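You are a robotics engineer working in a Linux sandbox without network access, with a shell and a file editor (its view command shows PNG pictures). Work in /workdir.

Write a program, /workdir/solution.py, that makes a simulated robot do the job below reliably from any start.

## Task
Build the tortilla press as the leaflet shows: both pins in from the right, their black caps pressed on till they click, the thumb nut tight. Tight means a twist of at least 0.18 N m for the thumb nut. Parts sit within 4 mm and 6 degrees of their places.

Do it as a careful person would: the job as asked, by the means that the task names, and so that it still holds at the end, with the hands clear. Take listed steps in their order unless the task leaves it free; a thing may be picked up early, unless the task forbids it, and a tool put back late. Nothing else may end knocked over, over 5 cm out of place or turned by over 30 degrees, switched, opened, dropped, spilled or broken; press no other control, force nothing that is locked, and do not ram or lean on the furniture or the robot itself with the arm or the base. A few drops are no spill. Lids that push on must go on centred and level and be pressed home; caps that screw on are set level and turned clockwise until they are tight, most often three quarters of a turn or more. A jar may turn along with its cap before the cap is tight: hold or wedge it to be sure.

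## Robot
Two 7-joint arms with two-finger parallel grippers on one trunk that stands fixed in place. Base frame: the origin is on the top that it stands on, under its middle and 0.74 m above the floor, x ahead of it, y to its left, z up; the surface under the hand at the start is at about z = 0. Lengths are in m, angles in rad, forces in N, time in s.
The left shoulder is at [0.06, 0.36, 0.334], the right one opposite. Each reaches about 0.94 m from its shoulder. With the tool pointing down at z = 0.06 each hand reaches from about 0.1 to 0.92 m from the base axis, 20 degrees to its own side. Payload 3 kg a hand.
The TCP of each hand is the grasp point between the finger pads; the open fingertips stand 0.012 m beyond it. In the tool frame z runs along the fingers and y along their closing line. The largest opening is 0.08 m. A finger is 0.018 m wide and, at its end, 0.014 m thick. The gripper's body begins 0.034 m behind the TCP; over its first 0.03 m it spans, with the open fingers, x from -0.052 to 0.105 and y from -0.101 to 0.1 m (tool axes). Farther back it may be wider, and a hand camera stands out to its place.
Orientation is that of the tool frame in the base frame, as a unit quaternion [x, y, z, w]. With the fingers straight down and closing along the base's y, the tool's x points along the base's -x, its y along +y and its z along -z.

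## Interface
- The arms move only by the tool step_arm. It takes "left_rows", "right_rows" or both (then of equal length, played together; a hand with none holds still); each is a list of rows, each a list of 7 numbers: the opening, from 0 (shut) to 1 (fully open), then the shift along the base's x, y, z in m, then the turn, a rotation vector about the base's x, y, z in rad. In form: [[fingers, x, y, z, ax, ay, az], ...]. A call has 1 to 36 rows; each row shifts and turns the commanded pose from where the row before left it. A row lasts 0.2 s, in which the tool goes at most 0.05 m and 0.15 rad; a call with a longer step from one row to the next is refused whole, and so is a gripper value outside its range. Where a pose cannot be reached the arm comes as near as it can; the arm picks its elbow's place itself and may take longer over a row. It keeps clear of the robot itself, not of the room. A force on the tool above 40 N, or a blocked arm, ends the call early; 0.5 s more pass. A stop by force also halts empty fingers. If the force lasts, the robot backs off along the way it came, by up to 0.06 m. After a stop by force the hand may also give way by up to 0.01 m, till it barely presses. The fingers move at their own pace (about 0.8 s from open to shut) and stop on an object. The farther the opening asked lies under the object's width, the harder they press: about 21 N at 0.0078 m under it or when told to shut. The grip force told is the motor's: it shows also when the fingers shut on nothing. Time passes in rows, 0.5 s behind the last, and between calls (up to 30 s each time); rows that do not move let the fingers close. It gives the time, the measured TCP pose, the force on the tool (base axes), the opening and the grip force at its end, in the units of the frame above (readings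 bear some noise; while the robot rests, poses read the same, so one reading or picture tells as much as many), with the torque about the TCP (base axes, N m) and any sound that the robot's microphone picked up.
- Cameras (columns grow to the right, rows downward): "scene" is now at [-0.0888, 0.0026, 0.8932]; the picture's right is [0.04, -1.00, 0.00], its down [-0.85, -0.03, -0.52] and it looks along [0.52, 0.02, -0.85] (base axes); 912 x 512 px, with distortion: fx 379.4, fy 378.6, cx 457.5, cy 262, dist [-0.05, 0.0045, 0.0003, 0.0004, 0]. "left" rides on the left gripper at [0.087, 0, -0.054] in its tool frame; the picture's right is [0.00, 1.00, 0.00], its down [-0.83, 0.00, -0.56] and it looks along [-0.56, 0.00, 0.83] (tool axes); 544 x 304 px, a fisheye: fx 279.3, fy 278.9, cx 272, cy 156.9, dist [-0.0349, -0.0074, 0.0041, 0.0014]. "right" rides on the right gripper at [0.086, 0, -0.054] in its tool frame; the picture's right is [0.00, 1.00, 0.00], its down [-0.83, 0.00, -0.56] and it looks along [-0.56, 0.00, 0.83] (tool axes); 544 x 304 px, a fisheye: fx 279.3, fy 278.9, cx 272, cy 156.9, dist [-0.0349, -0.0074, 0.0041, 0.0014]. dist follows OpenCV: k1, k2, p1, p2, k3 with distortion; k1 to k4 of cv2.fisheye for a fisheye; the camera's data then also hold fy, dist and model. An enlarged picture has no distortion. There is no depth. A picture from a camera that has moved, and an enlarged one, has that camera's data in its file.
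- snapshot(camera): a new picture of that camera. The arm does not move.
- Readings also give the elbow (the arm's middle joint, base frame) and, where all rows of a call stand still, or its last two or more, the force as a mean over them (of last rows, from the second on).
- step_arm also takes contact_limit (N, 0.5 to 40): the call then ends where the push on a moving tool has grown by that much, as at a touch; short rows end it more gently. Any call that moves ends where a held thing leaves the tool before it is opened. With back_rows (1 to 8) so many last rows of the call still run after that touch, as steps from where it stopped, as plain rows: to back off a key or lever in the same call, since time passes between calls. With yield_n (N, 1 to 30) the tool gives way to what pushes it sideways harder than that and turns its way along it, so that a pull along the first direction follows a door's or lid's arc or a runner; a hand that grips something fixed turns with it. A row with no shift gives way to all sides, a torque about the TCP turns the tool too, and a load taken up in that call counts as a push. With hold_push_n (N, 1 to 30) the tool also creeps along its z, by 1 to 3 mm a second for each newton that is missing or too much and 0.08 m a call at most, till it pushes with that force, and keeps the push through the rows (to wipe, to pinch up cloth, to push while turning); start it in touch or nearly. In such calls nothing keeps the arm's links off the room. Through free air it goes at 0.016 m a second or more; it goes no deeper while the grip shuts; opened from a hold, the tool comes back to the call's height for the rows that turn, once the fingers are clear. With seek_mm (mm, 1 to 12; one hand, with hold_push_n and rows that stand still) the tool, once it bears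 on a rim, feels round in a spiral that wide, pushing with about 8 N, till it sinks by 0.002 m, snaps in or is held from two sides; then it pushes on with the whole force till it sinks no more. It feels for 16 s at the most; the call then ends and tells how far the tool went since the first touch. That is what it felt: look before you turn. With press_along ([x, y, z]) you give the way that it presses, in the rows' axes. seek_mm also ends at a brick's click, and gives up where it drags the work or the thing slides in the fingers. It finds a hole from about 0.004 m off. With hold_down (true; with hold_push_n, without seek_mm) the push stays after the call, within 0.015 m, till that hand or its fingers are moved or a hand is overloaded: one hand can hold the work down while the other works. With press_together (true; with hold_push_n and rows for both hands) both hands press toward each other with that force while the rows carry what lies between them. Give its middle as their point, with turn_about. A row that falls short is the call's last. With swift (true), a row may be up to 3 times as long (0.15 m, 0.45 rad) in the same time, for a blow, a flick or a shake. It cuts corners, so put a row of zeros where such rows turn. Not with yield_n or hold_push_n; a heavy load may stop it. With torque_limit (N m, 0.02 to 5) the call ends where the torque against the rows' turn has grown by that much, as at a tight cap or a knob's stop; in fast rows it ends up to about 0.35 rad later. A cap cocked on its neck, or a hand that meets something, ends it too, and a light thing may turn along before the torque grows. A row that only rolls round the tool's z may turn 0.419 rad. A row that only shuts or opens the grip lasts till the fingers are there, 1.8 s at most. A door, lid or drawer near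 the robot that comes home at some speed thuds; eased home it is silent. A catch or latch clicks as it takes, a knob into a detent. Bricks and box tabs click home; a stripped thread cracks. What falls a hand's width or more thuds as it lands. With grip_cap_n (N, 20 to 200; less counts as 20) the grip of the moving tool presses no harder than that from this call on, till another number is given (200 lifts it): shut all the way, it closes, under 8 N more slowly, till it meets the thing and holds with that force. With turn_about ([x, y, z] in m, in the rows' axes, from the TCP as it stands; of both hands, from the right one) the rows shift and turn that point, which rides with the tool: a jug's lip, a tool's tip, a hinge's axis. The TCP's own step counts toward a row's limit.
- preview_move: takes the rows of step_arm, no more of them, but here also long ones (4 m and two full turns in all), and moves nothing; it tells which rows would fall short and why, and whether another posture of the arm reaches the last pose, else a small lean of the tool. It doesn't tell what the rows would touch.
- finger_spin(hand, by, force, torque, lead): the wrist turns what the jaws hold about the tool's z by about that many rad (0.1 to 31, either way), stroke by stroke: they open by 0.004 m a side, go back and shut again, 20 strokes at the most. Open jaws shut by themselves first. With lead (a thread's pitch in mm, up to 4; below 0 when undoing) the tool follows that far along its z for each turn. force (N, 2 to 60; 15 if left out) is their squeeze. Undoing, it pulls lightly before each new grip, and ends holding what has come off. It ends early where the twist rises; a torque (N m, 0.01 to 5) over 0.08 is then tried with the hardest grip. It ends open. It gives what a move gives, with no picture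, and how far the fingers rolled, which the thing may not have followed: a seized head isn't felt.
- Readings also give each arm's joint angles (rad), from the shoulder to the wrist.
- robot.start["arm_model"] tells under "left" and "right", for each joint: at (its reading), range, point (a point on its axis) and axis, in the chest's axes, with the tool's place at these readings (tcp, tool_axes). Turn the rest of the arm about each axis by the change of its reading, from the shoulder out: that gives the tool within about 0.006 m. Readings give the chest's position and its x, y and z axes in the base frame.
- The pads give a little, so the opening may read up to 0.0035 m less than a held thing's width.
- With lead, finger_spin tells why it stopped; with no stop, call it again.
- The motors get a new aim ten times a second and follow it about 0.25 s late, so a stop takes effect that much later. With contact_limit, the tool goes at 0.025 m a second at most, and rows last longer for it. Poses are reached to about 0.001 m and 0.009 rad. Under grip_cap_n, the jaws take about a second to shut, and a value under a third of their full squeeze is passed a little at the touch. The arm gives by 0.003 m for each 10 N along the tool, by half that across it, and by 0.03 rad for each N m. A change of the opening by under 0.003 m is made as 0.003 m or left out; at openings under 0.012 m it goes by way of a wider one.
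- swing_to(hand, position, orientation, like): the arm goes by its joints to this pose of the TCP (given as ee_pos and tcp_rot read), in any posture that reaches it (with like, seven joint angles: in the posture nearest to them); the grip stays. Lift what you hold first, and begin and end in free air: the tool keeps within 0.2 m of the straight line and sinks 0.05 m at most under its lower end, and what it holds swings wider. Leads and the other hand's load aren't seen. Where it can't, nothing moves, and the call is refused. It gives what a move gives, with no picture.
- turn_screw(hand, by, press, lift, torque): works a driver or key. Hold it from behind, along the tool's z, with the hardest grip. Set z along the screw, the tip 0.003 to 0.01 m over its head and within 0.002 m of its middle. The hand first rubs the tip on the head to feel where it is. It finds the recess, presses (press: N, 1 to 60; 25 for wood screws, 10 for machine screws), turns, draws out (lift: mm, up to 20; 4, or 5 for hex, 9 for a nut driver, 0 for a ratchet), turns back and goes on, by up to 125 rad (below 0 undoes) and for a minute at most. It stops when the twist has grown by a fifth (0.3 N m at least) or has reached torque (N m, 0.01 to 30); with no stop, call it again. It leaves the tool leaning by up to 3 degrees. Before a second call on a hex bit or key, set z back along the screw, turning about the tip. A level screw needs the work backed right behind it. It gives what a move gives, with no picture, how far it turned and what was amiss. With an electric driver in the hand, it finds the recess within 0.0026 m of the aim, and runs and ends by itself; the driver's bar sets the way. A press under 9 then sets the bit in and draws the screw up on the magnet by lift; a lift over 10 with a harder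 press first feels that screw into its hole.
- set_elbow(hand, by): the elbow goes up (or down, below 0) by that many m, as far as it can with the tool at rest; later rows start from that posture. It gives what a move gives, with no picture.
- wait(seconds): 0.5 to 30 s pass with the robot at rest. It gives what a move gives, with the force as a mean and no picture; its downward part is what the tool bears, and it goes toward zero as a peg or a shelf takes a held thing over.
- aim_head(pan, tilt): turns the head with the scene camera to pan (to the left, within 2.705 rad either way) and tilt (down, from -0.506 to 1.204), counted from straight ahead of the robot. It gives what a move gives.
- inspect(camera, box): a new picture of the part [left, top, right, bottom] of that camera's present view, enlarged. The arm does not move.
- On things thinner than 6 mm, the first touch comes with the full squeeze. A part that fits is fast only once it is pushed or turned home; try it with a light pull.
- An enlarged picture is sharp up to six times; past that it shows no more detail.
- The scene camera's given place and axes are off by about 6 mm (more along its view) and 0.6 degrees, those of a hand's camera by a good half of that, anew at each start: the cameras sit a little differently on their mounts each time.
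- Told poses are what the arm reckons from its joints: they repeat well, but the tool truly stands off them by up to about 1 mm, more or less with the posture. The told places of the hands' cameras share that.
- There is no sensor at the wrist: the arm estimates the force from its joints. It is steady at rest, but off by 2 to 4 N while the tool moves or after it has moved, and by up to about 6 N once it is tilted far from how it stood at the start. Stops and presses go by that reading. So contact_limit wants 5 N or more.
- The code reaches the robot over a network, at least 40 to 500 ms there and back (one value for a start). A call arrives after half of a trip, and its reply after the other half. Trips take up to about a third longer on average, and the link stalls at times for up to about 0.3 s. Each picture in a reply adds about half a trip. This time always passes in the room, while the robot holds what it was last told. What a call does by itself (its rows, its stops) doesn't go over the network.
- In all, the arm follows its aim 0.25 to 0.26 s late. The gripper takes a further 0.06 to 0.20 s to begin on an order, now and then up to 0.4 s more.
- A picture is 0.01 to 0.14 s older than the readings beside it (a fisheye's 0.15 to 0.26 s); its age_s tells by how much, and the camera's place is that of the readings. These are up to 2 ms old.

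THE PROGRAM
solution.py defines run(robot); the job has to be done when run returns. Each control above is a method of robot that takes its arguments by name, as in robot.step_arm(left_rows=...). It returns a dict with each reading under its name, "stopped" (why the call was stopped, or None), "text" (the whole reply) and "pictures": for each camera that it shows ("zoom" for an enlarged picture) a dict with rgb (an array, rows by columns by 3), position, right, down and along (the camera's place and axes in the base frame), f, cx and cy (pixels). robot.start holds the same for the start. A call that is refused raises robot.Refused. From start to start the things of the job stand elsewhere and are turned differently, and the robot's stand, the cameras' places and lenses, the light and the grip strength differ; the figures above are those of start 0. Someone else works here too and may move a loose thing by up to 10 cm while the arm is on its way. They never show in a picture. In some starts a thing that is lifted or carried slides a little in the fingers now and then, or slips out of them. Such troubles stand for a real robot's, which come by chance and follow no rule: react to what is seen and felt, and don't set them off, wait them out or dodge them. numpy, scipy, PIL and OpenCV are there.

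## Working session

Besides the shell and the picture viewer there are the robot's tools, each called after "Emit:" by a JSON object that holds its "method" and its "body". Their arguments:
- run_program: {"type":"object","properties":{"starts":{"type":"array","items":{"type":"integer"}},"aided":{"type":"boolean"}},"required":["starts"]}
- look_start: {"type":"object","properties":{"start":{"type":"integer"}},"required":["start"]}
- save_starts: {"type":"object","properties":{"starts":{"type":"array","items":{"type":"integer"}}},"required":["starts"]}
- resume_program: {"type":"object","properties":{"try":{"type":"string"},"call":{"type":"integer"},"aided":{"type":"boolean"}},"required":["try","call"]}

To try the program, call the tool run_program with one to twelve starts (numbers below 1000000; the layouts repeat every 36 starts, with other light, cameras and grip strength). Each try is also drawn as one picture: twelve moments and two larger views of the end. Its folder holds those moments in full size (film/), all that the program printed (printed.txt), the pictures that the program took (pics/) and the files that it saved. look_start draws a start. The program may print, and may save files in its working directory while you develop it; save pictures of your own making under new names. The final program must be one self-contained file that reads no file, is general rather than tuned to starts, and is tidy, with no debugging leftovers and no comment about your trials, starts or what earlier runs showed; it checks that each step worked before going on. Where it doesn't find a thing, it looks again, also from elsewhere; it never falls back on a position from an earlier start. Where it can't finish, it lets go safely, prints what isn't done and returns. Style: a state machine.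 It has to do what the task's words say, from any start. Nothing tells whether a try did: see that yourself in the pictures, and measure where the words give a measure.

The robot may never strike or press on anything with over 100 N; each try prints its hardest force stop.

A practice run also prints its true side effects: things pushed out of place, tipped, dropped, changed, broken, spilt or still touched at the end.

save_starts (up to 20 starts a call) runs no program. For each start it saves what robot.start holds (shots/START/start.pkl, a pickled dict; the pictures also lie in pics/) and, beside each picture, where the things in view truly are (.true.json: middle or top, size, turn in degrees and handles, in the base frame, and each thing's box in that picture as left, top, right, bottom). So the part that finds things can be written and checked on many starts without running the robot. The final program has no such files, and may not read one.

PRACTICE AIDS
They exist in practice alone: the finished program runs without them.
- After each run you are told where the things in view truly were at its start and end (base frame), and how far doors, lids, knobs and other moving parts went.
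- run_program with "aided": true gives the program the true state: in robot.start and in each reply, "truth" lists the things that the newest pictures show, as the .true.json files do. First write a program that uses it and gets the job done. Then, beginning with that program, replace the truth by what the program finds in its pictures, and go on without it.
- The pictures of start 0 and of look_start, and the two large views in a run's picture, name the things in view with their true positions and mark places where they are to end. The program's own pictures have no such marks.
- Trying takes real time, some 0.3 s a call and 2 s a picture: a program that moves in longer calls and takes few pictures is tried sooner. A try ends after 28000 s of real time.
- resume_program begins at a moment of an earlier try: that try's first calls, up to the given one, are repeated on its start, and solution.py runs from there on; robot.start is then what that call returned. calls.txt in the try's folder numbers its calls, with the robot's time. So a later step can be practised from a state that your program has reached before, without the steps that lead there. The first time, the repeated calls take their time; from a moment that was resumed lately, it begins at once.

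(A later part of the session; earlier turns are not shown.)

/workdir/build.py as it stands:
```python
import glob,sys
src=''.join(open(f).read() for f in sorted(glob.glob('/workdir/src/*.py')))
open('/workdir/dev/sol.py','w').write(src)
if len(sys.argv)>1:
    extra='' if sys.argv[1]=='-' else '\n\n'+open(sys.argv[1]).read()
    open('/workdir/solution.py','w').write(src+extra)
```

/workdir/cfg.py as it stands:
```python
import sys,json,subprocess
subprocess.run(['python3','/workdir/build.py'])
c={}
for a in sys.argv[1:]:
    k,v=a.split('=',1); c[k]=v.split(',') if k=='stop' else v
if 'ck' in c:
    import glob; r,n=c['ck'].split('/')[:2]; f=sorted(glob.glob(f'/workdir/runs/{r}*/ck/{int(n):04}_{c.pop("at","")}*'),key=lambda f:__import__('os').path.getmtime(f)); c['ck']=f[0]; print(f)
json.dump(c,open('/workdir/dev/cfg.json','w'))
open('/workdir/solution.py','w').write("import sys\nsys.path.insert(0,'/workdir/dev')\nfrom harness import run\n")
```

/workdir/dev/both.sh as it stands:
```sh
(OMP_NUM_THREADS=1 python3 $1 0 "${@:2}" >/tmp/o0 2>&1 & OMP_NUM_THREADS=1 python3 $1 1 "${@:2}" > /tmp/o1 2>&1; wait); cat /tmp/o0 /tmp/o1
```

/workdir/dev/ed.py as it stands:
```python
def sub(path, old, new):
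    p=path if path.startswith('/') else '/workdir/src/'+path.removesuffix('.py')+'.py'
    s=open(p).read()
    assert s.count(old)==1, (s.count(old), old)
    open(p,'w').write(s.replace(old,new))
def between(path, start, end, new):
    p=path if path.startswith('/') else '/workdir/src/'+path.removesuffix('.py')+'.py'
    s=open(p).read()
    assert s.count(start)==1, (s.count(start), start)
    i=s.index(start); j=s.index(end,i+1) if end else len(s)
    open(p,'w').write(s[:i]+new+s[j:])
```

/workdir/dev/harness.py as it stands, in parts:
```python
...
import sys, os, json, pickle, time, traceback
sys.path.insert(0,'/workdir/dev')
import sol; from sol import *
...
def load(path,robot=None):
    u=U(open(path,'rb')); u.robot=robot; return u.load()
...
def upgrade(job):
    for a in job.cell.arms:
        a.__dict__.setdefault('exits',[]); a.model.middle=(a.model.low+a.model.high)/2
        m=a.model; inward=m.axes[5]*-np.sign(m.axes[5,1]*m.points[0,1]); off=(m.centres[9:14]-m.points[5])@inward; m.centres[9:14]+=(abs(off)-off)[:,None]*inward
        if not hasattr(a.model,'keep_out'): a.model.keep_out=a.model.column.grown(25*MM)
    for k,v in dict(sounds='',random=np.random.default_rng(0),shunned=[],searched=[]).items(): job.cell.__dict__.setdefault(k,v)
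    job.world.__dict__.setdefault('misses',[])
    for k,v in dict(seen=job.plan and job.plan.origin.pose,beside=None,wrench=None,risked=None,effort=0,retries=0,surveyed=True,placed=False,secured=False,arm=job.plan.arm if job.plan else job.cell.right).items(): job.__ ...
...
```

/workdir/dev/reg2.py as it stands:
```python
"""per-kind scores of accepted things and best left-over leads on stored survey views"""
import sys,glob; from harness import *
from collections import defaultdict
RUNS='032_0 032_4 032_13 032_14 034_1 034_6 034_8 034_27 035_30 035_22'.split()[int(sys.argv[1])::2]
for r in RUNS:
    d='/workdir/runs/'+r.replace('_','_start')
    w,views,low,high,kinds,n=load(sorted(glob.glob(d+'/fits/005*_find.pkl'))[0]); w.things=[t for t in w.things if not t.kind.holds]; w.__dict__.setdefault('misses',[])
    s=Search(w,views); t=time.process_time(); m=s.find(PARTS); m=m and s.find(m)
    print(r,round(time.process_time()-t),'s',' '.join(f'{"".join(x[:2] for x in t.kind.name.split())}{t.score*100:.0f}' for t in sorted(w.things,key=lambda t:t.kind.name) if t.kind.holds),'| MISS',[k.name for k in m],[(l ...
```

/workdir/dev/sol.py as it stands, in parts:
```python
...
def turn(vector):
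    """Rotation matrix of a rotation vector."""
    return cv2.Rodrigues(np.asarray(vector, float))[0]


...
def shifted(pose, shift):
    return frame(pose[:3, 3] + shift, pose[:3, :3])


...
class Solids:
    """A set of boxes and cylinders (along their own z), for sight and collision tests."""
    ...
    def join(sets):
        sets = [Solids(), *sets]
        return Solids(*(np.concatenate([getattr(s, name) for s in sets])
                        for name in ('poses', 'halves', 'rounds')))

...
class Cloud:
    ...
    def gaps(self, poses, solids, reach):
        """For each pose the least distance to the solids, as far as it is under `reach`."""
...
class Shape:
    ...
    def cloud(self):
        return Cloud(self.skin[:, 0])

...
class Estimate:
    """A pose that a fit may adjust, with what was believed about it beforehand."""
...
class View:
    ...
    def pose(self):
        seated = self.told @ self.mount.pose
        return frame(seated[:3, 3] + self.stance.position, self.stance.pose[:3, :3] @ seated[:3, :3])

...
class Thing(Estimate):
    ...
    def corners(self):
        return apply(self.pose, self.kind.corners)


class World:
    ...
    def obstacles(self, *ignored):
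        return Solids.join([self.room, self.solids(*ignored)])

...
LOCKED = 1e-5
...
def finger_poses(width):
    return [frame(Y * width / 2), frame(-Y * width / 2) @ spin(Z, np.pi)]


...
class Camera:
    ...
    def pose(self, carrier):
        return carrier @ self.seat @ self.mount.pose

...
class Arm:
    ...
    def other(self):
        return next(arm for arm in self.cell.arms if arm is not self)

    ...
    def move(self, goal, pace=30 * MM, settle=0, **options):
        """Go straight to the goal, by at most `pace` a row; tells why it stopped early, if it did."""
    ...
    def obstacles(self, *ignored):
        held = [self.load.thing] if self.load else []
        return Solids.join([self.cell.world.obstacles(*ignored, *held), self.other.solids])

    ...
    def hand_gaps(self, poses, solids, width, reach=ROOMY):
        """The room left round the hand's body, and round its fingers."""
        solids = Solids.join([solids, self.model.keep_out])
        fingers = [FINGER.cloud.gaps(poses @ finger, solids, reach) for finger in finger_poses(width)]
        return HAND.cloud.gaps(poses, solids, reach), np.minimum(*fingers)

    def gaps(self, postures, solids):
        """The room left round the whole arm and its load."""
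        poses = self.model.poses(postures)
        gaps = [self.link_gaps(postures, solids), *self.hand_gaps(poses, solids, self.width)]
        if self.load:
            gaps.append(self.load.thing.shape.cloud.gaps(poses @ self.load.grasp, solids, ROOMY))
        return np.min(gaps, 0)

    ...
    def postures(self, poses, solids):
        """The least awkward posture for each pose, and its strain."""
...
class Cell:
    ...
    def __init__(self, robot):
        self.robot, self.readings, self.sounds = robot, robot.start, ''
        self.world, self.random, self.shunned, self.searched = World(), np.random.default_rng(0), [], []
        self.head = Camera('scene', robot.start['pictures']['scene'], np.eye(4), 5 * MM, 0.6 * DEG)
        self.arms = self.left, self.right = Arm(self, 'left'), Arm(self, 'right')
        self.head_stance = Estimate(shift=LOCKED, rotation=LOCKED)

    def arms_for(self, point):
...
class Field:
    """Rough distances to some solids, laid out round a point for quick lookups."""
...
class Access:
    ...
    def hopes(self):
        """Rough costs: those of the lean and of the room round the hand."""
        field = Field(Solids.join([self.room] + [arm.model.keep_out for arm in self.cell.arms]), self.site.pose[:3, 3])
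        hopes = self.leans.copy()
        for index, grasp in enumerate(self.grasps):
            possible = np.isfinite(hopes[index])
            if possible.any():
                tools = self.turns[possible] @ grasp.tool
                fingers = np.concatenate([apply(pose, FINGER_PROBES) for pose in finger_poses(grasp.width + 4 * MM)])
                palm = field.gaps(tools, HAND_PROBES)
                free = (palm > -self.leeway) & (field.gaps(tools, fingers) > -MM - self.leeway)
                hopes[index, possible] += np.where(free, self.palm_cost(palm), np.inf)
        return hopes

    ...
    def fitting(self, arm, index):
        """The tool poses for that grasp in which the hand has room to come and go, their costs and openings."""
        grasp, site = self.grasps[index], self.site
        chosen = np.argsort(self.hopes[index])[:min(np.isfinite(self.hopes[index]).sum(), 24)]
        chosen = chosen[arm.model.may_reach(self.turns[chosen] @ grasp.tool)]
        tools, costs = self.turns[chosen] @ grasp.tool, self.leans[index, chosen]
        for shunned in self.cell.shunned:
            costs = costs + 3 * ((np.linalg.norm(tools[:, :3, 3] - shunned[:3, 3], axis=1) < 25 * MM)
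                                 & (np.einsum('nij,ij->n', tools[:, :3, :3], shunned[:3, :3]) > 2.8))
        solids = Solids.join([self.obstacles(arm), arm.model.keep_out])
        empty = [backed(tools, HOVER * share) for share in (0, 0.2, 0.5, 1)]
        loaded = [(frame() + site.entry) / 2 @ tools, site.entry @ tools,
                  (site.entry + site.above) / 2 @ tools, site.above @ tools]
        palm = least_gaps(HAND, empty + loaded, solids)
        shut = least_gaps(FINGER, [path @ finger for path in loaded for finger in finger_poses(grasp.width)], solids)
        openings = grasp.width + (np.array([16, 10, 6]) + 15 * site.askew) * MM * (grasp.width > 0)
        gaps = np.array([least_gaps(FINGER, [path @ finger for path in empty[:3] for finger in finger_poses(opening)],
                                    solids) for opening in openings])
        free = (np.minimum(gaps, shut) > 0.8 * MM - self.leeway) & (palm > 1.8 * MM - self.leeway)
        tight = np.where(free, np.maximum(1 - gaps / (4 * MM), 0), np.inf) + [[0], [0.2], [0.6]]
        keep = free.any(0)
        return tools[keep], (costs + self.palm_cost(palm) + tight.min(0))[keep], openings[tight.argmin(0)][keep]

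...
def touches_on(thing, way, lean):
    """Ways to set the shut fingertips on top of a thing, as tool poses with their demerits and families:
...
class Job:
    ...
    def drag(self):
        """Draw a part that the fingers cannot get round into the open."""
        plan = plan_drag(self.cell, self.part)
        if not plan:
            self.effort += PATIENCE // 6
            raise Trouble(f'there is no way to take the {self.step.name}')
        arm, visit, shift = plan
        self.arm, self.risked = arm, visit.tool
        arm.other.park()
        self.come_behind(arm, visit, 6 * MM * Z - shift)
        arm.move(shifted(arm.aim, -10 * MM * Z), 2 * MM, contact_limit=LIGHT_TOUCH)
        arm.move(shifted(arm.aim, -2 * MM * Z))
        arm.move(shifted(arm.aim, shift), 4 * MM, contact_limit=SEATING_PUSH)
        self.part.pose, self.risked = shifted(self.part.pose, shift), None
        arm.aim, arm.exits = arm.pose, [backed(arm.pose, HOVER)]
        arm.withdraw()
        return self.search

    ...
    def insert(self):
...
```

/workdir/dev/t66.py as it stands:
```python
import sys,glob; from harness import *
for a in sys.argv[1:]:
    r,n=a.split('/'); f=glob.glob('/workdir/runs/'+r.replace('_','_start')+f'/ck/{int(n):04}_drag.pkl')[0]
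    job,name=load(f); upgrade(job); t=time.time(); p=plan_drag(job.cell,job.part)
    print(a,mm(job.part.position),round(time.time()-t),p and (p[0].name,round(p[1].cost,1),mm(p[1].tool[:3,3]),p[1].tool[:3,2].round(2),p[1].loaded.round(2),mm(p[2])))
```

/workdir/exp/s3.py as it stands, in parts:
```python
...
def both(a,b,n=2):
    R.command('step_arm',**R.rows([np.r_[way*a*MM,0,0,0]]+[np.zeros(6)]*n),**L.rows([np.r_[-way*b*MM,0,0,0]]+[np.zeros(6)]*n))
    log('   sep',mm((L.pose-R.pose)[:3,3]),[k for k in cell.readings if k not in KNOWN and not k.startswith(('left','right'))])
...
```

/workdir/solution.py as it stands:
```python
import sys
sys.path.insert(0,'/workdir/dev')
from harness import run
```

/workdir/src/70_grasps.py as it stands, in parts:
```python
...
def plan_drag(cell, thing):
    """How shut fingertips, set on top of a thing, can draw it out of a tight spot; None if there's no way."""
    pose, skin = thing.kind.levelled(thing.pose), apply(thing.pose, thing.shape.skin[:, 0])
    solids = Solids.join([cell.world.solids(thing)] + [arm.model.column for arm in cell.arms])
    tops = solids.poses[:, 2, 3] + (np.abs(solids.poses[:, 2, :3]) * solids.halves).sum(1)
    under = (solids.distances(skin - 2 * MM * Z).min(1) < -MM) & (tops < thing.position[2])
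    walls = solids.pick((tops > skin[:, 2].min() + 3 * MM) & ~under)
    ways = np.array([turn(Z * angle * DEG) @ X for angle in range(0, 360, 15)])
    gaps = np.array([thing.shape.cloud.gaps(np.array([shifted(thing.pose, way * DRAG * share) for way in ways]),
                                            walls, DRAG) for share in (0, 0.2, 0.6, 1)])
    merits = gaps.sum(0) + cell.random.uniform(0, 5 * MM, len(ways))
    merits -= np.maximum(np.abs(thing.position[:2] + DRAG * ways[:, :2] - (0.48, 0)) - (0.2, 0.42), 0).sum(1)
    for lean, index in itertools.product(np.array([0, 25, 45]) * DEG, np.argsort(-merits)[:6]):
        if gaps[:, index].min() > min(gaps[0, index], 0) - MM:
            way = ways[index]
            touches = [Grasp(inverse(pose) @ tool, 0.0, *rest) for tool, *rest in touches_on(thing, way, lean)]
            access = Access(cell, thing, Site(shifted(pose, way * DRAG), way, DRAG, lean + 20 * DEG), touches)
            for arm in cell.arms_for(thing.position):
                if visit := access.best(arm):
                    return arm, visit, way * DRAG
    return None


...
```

```bash
cd /workdir && cut -c1-250 runs/037_start30/log.txt | head -50
```

```text
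right hand would fall short: row 1, 2, 15, 16, 17, 18, 19, 20, 21, 22, 23, 24, 25, 26, 27 (row 1: the arm is stretched; short by 0.009 m and 0.0 rad; no clear posture reaches the last pose from here)
45 0 30 360 first short row 1 x 260 hand [99.] finger [107.2] row 1, 2, 15, 16, 17, 18, 19, 20, 21, 22, 23, 24, 25, 26, 27 (row 1: the arm is stretched; short by 0.009 m and 0.0 rad; no clear 
45 0 30 420 first short row 1 x 260 hand [105.5] finger [112.5] row 1, 2, 3, 4, 5, 6, 7, 8, 9, 10, 11, 12, 13, 14, 15, 16, 17, 18, 19, 20, 21, 22, 23, 24, 25, 26, 27 (row 1: the arm is stretched
45 0 70 360 first short row 19 x 170 hand [9.] finger [29.2] row 19, 20, 21, 22, 23, 24, 25, 26, 27 (row 19: the arm would meet the robot's body; short by 0.007 m and 0.0 rad; no clear postur
45 0 70 420 first short row 1 x 260 hand [105.5] finger [118.7] row 1, 2, 3, 4, 5, 6, 7, 8, 9, 10, 11, 12, 13, 14, 15, 16, 17, 18, 19, 20, 21, 22, 23, 24, 25, 26, 27 (row 1: the arm is stretched
45 180 30 360 first short row 1 x 260 hand [127.6] finger [107.2] row 1, 2, 3, 4, 5, 6, 7, 8, 9, 10, 11, 12, 13, 14, 15, 16, 17, 18, 19, 20, 21, 22, 23, 24, 25, 26, 27 (row 1: the arm would meet t
45 180 30 420 first short row 1 x 260 hand [132.3] finger [112.5] row 1, 2, 3, 4, 5, 6, 7, 8, 9, 10, 11, 12, 13, 14, 15, 16, 17, 18, 19, 20, 21, 22, 23, 24, 25, 26, 27 (row 1: the arm would meet t
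45 180 70 360 first short row 1 x 260 hand [127.6] finger [113.6] row 1, 2, 3, 4, 5, 6, 7, 8, 9, 10, 11, 12, 13, 14, 15, 16, 17, 18, 19, 20, 21, 22, 23, 24, 25, 26, 27 (row 1: the arm would meet t
45 180 70 420 first short row 1 x 260 hand [132.3] finger [118.7] row 1, 2, 3, 4, 5, 6, 7, 8, 9, 10, 11, 12, 13, 14, 15, 16, 17, 18, 19, 20, 21, 22, 23, 24, 25, 26, 27 (row 1: the arm would meet t
60 0 30 360 first short row 1 x 260 hand [126.4] finger [107.1] row 1, 2, 3, 4, 5, 6, 7, 8, 9, 10, 11, 12, 13, 14, 19, 20, 21, 22, 23, 24, 25, 26, 27 (row 1: the arm is stretched; short by 0.038
60 0 30 420 first short row 1 x 260 hand [132.] finger [112.5] row 1, 2, 3, 4, 5, 6, 7, 8, 9, 10, 11, 12, 13, 14, 15, 16, 17, 18, 19, 20, 21, 22, 23, 24, 25, 26, 27 (row 1: the arm is stretched
60 0 70 360 first short row 1 x 260 hand [126.4] finger [115.] row 1, 2, 3, 4, 5, 6, 7, 8, 9, 10, 19, 20, 21, 22, 23, 24, 25, 26, 27 (row 1: the arm is stretched; short by 0.03 m and 0.035 rad;
60 0 70 420 first short row 1 x 260 hand [132.] finger [120.] row 1, 2, 3, 4, 5, 6, 7, 8, 9, 10, 11, 12, 13, 14, 15, 16, 17, 18, 19, 20, 21, 22, 23, 24, 25, 26, 27 (row 1: the arm is stretched
60 180 30 360 first short row 1 x 260 hand [145.6] finger [107.1] row 1, 2, 3, 4, 5, 6, 7, 8, 9, 10, 11, 12, 13, 14, 15, 16, 17, 18, 19, 20, 21, 22, 23, 24, 25, 26, 27 (row 1: joint 2, 7 at its en
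60 180 30 420 first short row 1 x 260 hand [145.6] finger [112.5] row 1, 2, 3, 4, 5, 6, 7, 8, 9, 10, 11, 12, 13, 14, 15, 16, 17, 18, 19, 20, 21, 22, 23, 24, 25, 26, 27 (row 1: joint 2, 7 at its en
60 180 70 360 first short row 1 x 260 hand [145.6] finger [115.] row 1, 2, 3, 4, 5, 6, 7, 8, 9, 10, 11, 12, 13, 14, 15, 16, 17, 18, 19, 20, 21, 22, 23, 24, 25, 26, 27 (row 1: joint 2, 7 at its en
60 180 70 420 first short row 1 x 260 hand [149.9] finger [120.] row 1, 2, 3, 4, 5, 6, 7, 8, 9, 10, 11, 12, 13, 14, 15, 16, 17, 18, 19, 20, 21, 22, 23, 24, 25, 26, 27 (row 1: joint 2, 7 at its en
30 0 30 360 first short row 10 x 215 hand [27.1] finger [63.2] row 10, 11, 12, 13, 14, 15, 16, 17, 18, 19, 20, 21, 22, 23, 24, 25, 26, 27 (row 10: the arm would meet the robot's body; short by 
30 0 30 420 first short row 1 x 260 hand [79.8] finger [113.5] row 1, 2, 3, 4, 5, 6, 7, 8, 9, 10, 11, 12, 13, 14, 15, 16, 17, 18, 19, 20, 21, 22, 23, 24, 25, 26, 27 (row 1: the arm is stretched
30 0 70 360 first short row 16 x 185 hand [-2.9] finger [45.2] row 16, 17, 18, 19, 20, 21, 22, 23, 24, 25, 26, 27 (row 16: the arm would meet the other arm; short by 0.003 m and 0.0 rad; no cle
30 0 70 420 first short row 1 x 260 hand [79.8] finger [118.5] row 1, 2, 3, 4, 5, 6, 7, 8, 9, 10, 11, 12, 13, 14, 15, 16, 17, 18, 19, 20, 21, 22, 23, 24, 25, 26, 27 (row 1: the arm is stretched
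30 180 30 360 first short row 1 x 260 hand [110.1] finger [108.2] row 1, 2, 3, 4, 5, 6, 7, 8, 9, 10, 11, 12, 13, 14, 15, 16, 17, 18, 19, 20, 21, 22, 23, 24, 25, 26, 27 (row 1: the arm would meet t
30 180 30 420 first short row 1 x 260 hand [115.2] finger [113.5] row 1, 2, 3, 4, 5, 6, 7, 8, 9, 10, 11, 12, 13, 14, 15, 16, 17, 18, 19, 20, 21, 22, 23, 24, 25, 26, 27 (row 1: the arm would meet t
30 180 70 360 first short row 1 x 260 hand [110.1] finger [113.5] row 1, 2, 3, 4, 5, 6, 7, 8, 9, 10, 11, 12, 13, 14, 15, 16, 17, 18, 19, 20, 21, 22, 23, 24, 25, 26, 27 (row 1: the arm would meet t
30 180 70 420 first short row 1 x 260 hand [115.2] finger [118.5] row 1, 2, 3, 4, 5, 6, 7, 8, 9, 10, 11, 12, 13, 14, 15, 16, 17, 18, 19, 20, 21, 22, 23, 24, 25, 26, 27 (row 1: the arm would meet t
```

```bash
cd /workdir && cat > /tmp/e3.py <<'E'
import sys; sys.path.insert(0,'/workdir/dev')
from ed import *
sub('70_grasps',"field = Field(Solids.join([self.room] + [arm.model.keep_out for arm in self.cell.arms]), self.site.pose[:3, 3])","field = Field(Solids.join([self.room, self.cell.keep_out]), self.site.pose[:3, 3])")
sub('70_grasps',"solids = Solids.join([self.obstacles(arm), arm.model.keep_out])","solids = Solids.join([self.obstacles(arm), self.cell.keep_out])")
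sub('60_motion',"solids = Solids.join([solids, self.model.keep_out])","solids = Solids.join([solids, self.cell.keep_out])")
sub('60_motion',"""        self.head_stance = Estimate(shift=LOCKED, rotation=LOCKED)
""","""        self.keep_out = Solids.join([arm.model.keep_out for arm in self.arms])
        self.head_stance = Estimate(shift=LOCKED, rotation=LOCKED)
""")
E
python3 /tmp/e3.py && sed -i "s/shunned=\[\],searched=\[\])/shunned=[],searched=[],keep_out=Solids.join([a.model.keep_out for a in job.cell.arms]))/" dev/harness.py && python3 build.py && cd dev && python3 t66.py 035_30/322 035_30/348
```

```text
035_30/322 [222.8 348.9   7.1] 1 ('left', np.float64(2.8), array([257.8, 348.9,  26.1]), array([-0.,  0., -1.]), array([-0.3 ,  0.1 ,  0.55,  2.92,  2.78, -0.15,  0.07]), array([35.,  0.,  0.]))
035_30/348 [155.  368.6   7.3] 7 None
```

```bash
cd /workdir/dev && cat > t67.py <<'E'
import sys,glob; from harness import *
job,name=load('/workdir/runs/035_start30/ck/0348_drag.pkl'); upgrade(job); cell=job.cell; th=job.part
print(th.corners.round(3)[:4]*1000)
for lean in (0,15,25,35,45,60):
  for hd in (-30,0,30,60):
    way=turn(Z*hd*DEG)@X
    T=list(touches_on(th,way,max(lean,0.01)*DEG)); tools=np.array([t[0] for t in T])
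    h=HAND.cloud.gaps(tools,cell.keep_out,.05); f=np.min([FINGER.cloud.gaps(tools@p,cell.keep_out,.05) for p in finger_poses(0)],0)
    ok=(h>0)&(f>0); out=[]
    if ok.any():
        for arm in cell.arms:
            q,s=arm.postures(tools[ok],Solids.join([cell.world.obstacles(th),arm.other.parked])); out.append((arm.name,int(np.isfinite(s).sum()),round(float(s.min()),1)))
    print(lean,hd,int(ok.sum()),'best gap',mm(np.minimum(h,f).max()),'finger',mm(f.max()),out)
E
python3 t67.py
```

```text
[[183. 418.   1.]
 [182. 418.  15.]
 [155. 312.   0.]
 [154. 312.  14.]]
0 -30 0 best gap -31.3 finger 2.2 []
0 0 0 best gap -31.3 finger 2.2 []
0 30 0 best gap -31.3 finger 2.2 []
0 60 0 best gap -31.3 finger 2.2 []
15 -30 0 best gap -27.9 finger -1.7 []
15 0 0 best gap -26.0 finger -4.8 []
15 30 0 best gap -23.7 finger -4.7 []
15 60 0 best gap -24.4 finger -5.0 []
25 -30 0 best gap -16.7 finger -1.0 []
25 0 0 best gap -13.4 finger -3.8 []
25 30 0 best gap -10.9 finger -3.6 []
25 60 0 best gap -14.5 finger -3.8 []
35 -30 0 best gap -7.0 finger 1.1 []
35 0 0 best gap -1.9 finger -1.9 []
35 30 0 best gap -2.1 finger -2.1 []
35 60 0 best gap -1.6 finger -1.4 []
45 -30 0 best gap -1.9 finger 2.5 []
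45 0 0 best gap -0.2 finger -0.2 []
45 30 0 best gap -0.1 finger -0.1 []
45 60 1 best gap 0.1 finger 0.1 [('left', 0, inf), ('right', 0, inf)]
60 -30 1 best gap 1.1 finger 4.3 [('left', 1, 1.5), ('right', 1, 1.5)]
60 0 6 best gap 3.1 finger 3.1 [('left', 6, 0.6), ('right', 0, inf)]
60 30 8 best gap 3.7 finger 3.7 [('left', 0, inf), ('right', 0, inf)]
60 60 6 best gap 3.1 finger 3.1 [('left', 0, inf), ('right', 0, inf)]
```

```bash
cd /workdir && sed -i 's/itertools.product(np.array(\[0, 25, 45\]) \* DEG, np.argsort(-merits)/itertools.product(np.array([0, 30, 45, 60]) * DEG, np.argsort(-merits)/' src/70_grasps.py && python3 build.py && cd dev && python3 t66.py 035_30/348 && cd .. && python3 cfg.py keep=1 maxt=4 ck=035_start30/348 at=drag "stop=lever,choose"
```

```text
035_30/348 [155.  368.6   7.3] 7 ('left', np.float64(4.5), array([207.5, 414.5,  31.5]), array([-0.84,  0.22, -0.5 ]), array([-0.03,  0.19, -0.07,  2.9 , -0.34,  1.1 ,  0.23]), array([33.8, -9.1,  0. ]))
['/workdir/runs/035_start30/ck/0348_drag.pkl']
```

Emit:
{"method": "resume_program", "body": {"try": "035_start30", "call": 348}}

```text
start 30: the program ran to its end; ended at 876 s after 93 calls; force stops 0; side effects: none; picture: runs/038_start30/film.png
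truly, at the start (base frame, m): short post middle [0.631, -0.22, 0.029], turned 9.0 degrees; tall post middle [0.558, -0.191, 0.058], turned 90.0 degrees; short post middle [0.487, -0.365, 0.023], turned 34.0 degrees; tall post middle [0.558, -0.131, 0.058], turned 90.0 degrees; press plate middle [0.413, -0.168, 0.027], turned 81.0 degrees; dowel middle [0.317, 0.19, 0.018], turned -170.0 degrees; dowel middle [0.354, 0.163, 0.024], turned 119.0 degrees; pressure block middle [0.224, 0.349, 0.007], turned -109.0 degrees; press lever middle [0.479, 0.24, 0.038], turned 175.0 degrees; red grip middle [0.412, 0.146, 0.021], turned -151.0 degrees; long pin middle [0.62, 0.288, 0.022], turned 73.0 degrees; short pin middle [0.565, 0.256, 0.022], turned 86.0 degrees; thumb nut middle [0.371, 0.434, 0.009], turned -43.0 degrees; pin cap middle [0.597, -0.335, 0.015], turned 25.0 degrees; pin cap middle [0.603, -0.29, 0.015], turned -2.0 degrees; post board middle [0.478, -0.221, 0.013], turned 90.0 degrees
truly, at the end (base frame, m): short post middle [0.582, 0.091, 0.037], turned 90.0 degrees; tall post middle [0.382, 0.001, 0.064], turned 90.0 degrees; short post middle [0.582, -0.045, 0.037], turned 90.0 degrees; tall post middle [0.382, 0.047, 0.064], turned 90.0 degrees; press plate middle [0.504, 0.023, 0.053], turned 90.0 degrees; dowel middle [0.488, -0.016, 0.076], turned 145.0 degrees; dowel middle [0.488, 0.061, 0.076], turned 104.0 degrees; pressure block middle [0.489, 0.023, 0.081], turned -90.0 degrees; press lever middle [0.479, 0.24, 0.038], turned 175.0 degrees; red grip middle [0.412, 0.146, 0.021], turned -151.0 degrees; long pin middle [0.582, 0.023, 0.042], turned 92.0 degrees; short pin middle [0.565, 0.256, 0.022], turned 92.0 degrees; thumb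 nut middle [0.371, 0.434, 0.009], turned -43.0 degrees; pin cap middle [0.582, -0.068, 0.042], turned 180.0 degrees; pin cap middle [0.603, -0.29, 0.015], turned -2.0 degrees; press base middle [0.48, 0.024, 0.016], turned 90.0 degrees
Trouble: the left hand fell short: None
built 10
```

```bash
cd /workdir && grep -v "swing_to  ->" runs/038_start30/log.txt | cut -c1-170 | head -70
```

```text
== #348 drag [pressure block] real 1 cpu 0
  #349 t654 l 1r [0. 0. 0.]  -> [420.8 359.7 420. ] F[-0.1  0.7  1.2] w0.0 G15 
  #352 t660 l 6r [  0.   0. -40.]  -> [173.7 423.4  37.5] F[-1.2  1.1  0.6] w0.0 G16 
  #353 t662 l 6r [  0.   0. -10.] {'contact_limit': 5} -> [174.2 423.4  30.3] F[-0.3  1.   1.2] w0.0 G16 STOP
      stopped in row 6 (left hand): touch
  #354 t663 l 1r [ 0.  0. -2.]  -> [174.1 423.4  30.2] F[-0.8  1.1  8.6] w0.0 G16 
  #355 t666 l 9r [33.8 -9.1  0. ] {'contact_limit': 12} -> [208.  414.5  30.2] F[-0.6  1.5  9.1] w0.0 G16 
  #356 t668 l 6r [ 50.4 -13.2  29.7]  -> [258.  401.3  58.1] F[-0.7  1.3 -0.7] w0.0 G16 
== #356 search [pressure block] real 18 cpu 8
   resight block True 0.96 d [ 1.5 -0.6 -0.1] [-0.2  0.4  0.2] at [190.2 359.    7.2] [0. 0. 1.]
== #362 choose [pressure block] real 25 cpu 9
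   plan block [190.2 359.    7.2] 3s None
== #362 drag [pressure block] real 28 cpu 11
  #365 t696 r 1r [0. 0. 0.]  -> [ 419.9 -359.8  419.9] F[0.  0.7 1.2] w0.0 G16 
  #370 t707 r 6r [  0.   0. -40.]  -> [188.6 359.1  35.1] F[-1.8  0.3 -1.2] w0.0 G16 
  #371 t709 r 6r [  0.   0. -10.] {'contact_limit': 5} -> [189.3 359.4  29.2] F[-1.2  0.1  0.3] w0.0 G16 STOP
      stopped in row 6 (right hand): touch
  #372 t710 r 1r [ 0.  0. -2.]  -> [188.8 359.5  29.2] F[-0.4 -1.   4.3] w0.0 G17 
  #373 t712 r 9r [35.  0.  0.] {'contact_limit': 12} -> [223.5 359.1  29.2] F[-2.5 -1.5  5.4] w0.0 G16 
  #374 t714 r 6r [30.1  0.  51.9]  -> [254.  358.6  79.1] F[-1.9  0.7 -1.1] w0.0 G16 
== #374 search [pressure block] real 48 cpu 16
   resight block True 0.98 d [-3.7 -0.3  0. ] [ 0.  -0.  -0.1] at [221.5 358.7   7.2] [-0.  0.  1.]
== #383 choose [pressure block] real 58 cpu 17
   plan block [221.5 358.7   7.2] 8s None
== #383 drag [pressure block] real 66 cpu 25
  #384 t743 l 1r [0. 0. 0.]  -> [298.6 284.9 162.5] F[0.4 2.  0.9] w0.0 G16 
  #388 t754 l 6r [  0.   0. -40.]  -> [221.6 358.8  32.3] F[0.8 0.6 1.1] w0.0 G16 
  #389 t756 l 6r [  0.   0. -10.] {'contact_limit': 5} -> [221.2 358.8  26.3] F[0.9 0.6 1.8] w0.0 G16 STOP
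      stopped in row 6 (left hand): touch
  #390 t757 l 1r [ 0.  0. -2.]  -> [221.2 358.8  26.2] F[1.8 0.7 9.4] w0.0 G16 
  #391 t759 l 9r [33.8  9.1  0. ] {'contact_limit': 12} -> [224.  359.9  26.3] F[ 0.  -0.2  6.9] w0.0 G16 STOP
      stopped in row 3 (left hand): touch
  #392 t760 l 6r [ 0.  0. 60.]  -> [224.  359.3  78.7] F[-0.6  0.9  0.7] w0.0 G16 
      left hand out of reach, approached as far as the arm can: row 4 (row 4: the arm would meet the robot's body; short by 0.006 m and 0.0 rad)
PRINT Trouble: the left hand fell short: None
== #392 recover [pressure block] real 79 cpu 26
== #392 search [pressure block] real 79 cpu 26
   resight block False 0.98 d [0. 0. 0.] [0. 0. 0.] at [255.3 367.7   7.2] [-0.  0.  1.]
   find 0s block 0.85 [226 360   7]  
== #398 choose [pressure block] real 88 cpu 27
   plan block [226.2 360.2   7.1] 8s None
== #398 drag [pressure block] real 96 cpu 36
  #399 t787 l 1r [0. 0. 0.]  -> [291.9 368.1 190.3] F[-1.1  1.4  1.1] w0.0 G15 
  #402 t796 l 6r [  0.   0. -40.]  -> [226.5 360.3  32.1] F[0.  0.2 2.2] w0.0 G16 
  #403 t798 l 6r [  0.   0. -10.] {'contact_limit': 5} -> [226.6 360.3  26.3] F[-0.3  0.3  2.9] w0.0 G16 STOP
      stopped in row 5 (left hand): touch
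  #404 t799 l 1r [ 0.  0. -2.]  -> [226.6 360.3  26.2] F[-0.6 -0.5  8.9] w0.0 G16 
  #405 t802 l 9r [35.  0.  0.] {'contact_limit': 12} -> [260.8 360.4  26.4] F[-1.4  0.2  8.4] w0.0 G16 
  #406 t804 l 7r [ 0.4  0.1 60. ]  -> [262.1 360.7  84.2] F[-0.6  0.4  1. ] w0.0 G16 
== #406 search [pressure block] real 109 cpu 37
   resight block True 0.88 d [-1.7 -0.4  0.2] [ 0.1 -0.2  0.8] at [259.5 359.8   7.3] [0. 0. 1.]
== #412 choose [pressure block] real 117 cpu 37
   plan block [259.5 359.8   7.3] 2s left 4.4 g 0.9 (0, 1, 0, 1) pick 2.8/0 place 0.7/0  
== #412 approach [pressure block] real 119 cpu 39
  #413 t824 l 1r [0. 0. 0.]  -> [297.4 360.3 190.5] F[ 0.6 -0.1  0.6] w44.0 
   resight block True 0.64 d [-0.7 -0.3 -0.1] [-0.  0.  0.] at [258.8 359.5   7.2] [0. 0. 1.]
  #418 t834 l 6r [ -0.7  -0.3 -30.1]  -> [267.  394.6  47. ] F[-0.5  0.8  0.9] w44.0 
   resight block True 0.60 d [-0.   0.1  0.4] [-0.  0.  0.] at [258.8 359.5   7.6] [0. 0. 1.]
== #419 grasp [pressure block] real 127 cpu 40
  #420 t837 l 4r [  0.    0.1 -29.7] {'contact_limit': 8} -> [267.  394.6  17.1] F[0.2 1.1 0.8] w44.0 
  #421 t839 l 1r [0. 0. 0.]  -> [267.  394.6  17.1] F[0.3 1.2 0.9] w27.7 G21 
  #422 t841 l 5r [ 0.  0. 44.]  -> [267.1 394.4  61.3] F[-0.5  1.7  0. ] w27.7 G21 
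== #422 carry [pressure block] real 132 cpu 40
   load True 0.60 d [-0.   0.1 -0. ] [0.  0.4 0.1]
  #424 swing_to REFUSED it found no way there; nothing moved
  #425 swing_to REFUSED it found no way there; nothing moved
== #430 line_up [pressure block] real 147 cpu 42
   load True 0.58 d [ 0.1 -0.2  0.1] [0.  0.1 0.1]
   register 0.79 65/80 463/588 d [0.5 0.7 0.1] [-0.  -0.  -0.1] at [480.   23.4   0.4] head [0.6 0.  0.2]
   confirm plate 0.75 0.84/0.48/0.4 0.77/0.39/0.5 off [ 0.  -0.7  0.1] [0.2 0.1 0.1]
```

```bash
cd /workdir && cat > /tmp/e4.py <<'E'
import sys; sys.path.insert(0,'/workdir/dev')
from ed import *
sub('90_job',"""        arm.move(shifted(arm.aim, -2 * MM * Z))
        arm.move(shifted(arm.aim, shift), 4 * MM, contact_limit=SEATING_PUSH)""","""        arm.move(shifted(arm.aim, -1.6 * MM * Z))
        arm.move(shifted(arm.aim, shift), 4 * MM, contact_limit=2 * TOUCH)""")
E
python3 /tmp/e4.py; python3 cfg.py keep=1 maxt=8
rm -rf runs/03[23]_start*/pics runs/034_start*/pics; df -h /workdir | tail -1
```

```text
/dev/vda        252G   13G   69G  16% /
```

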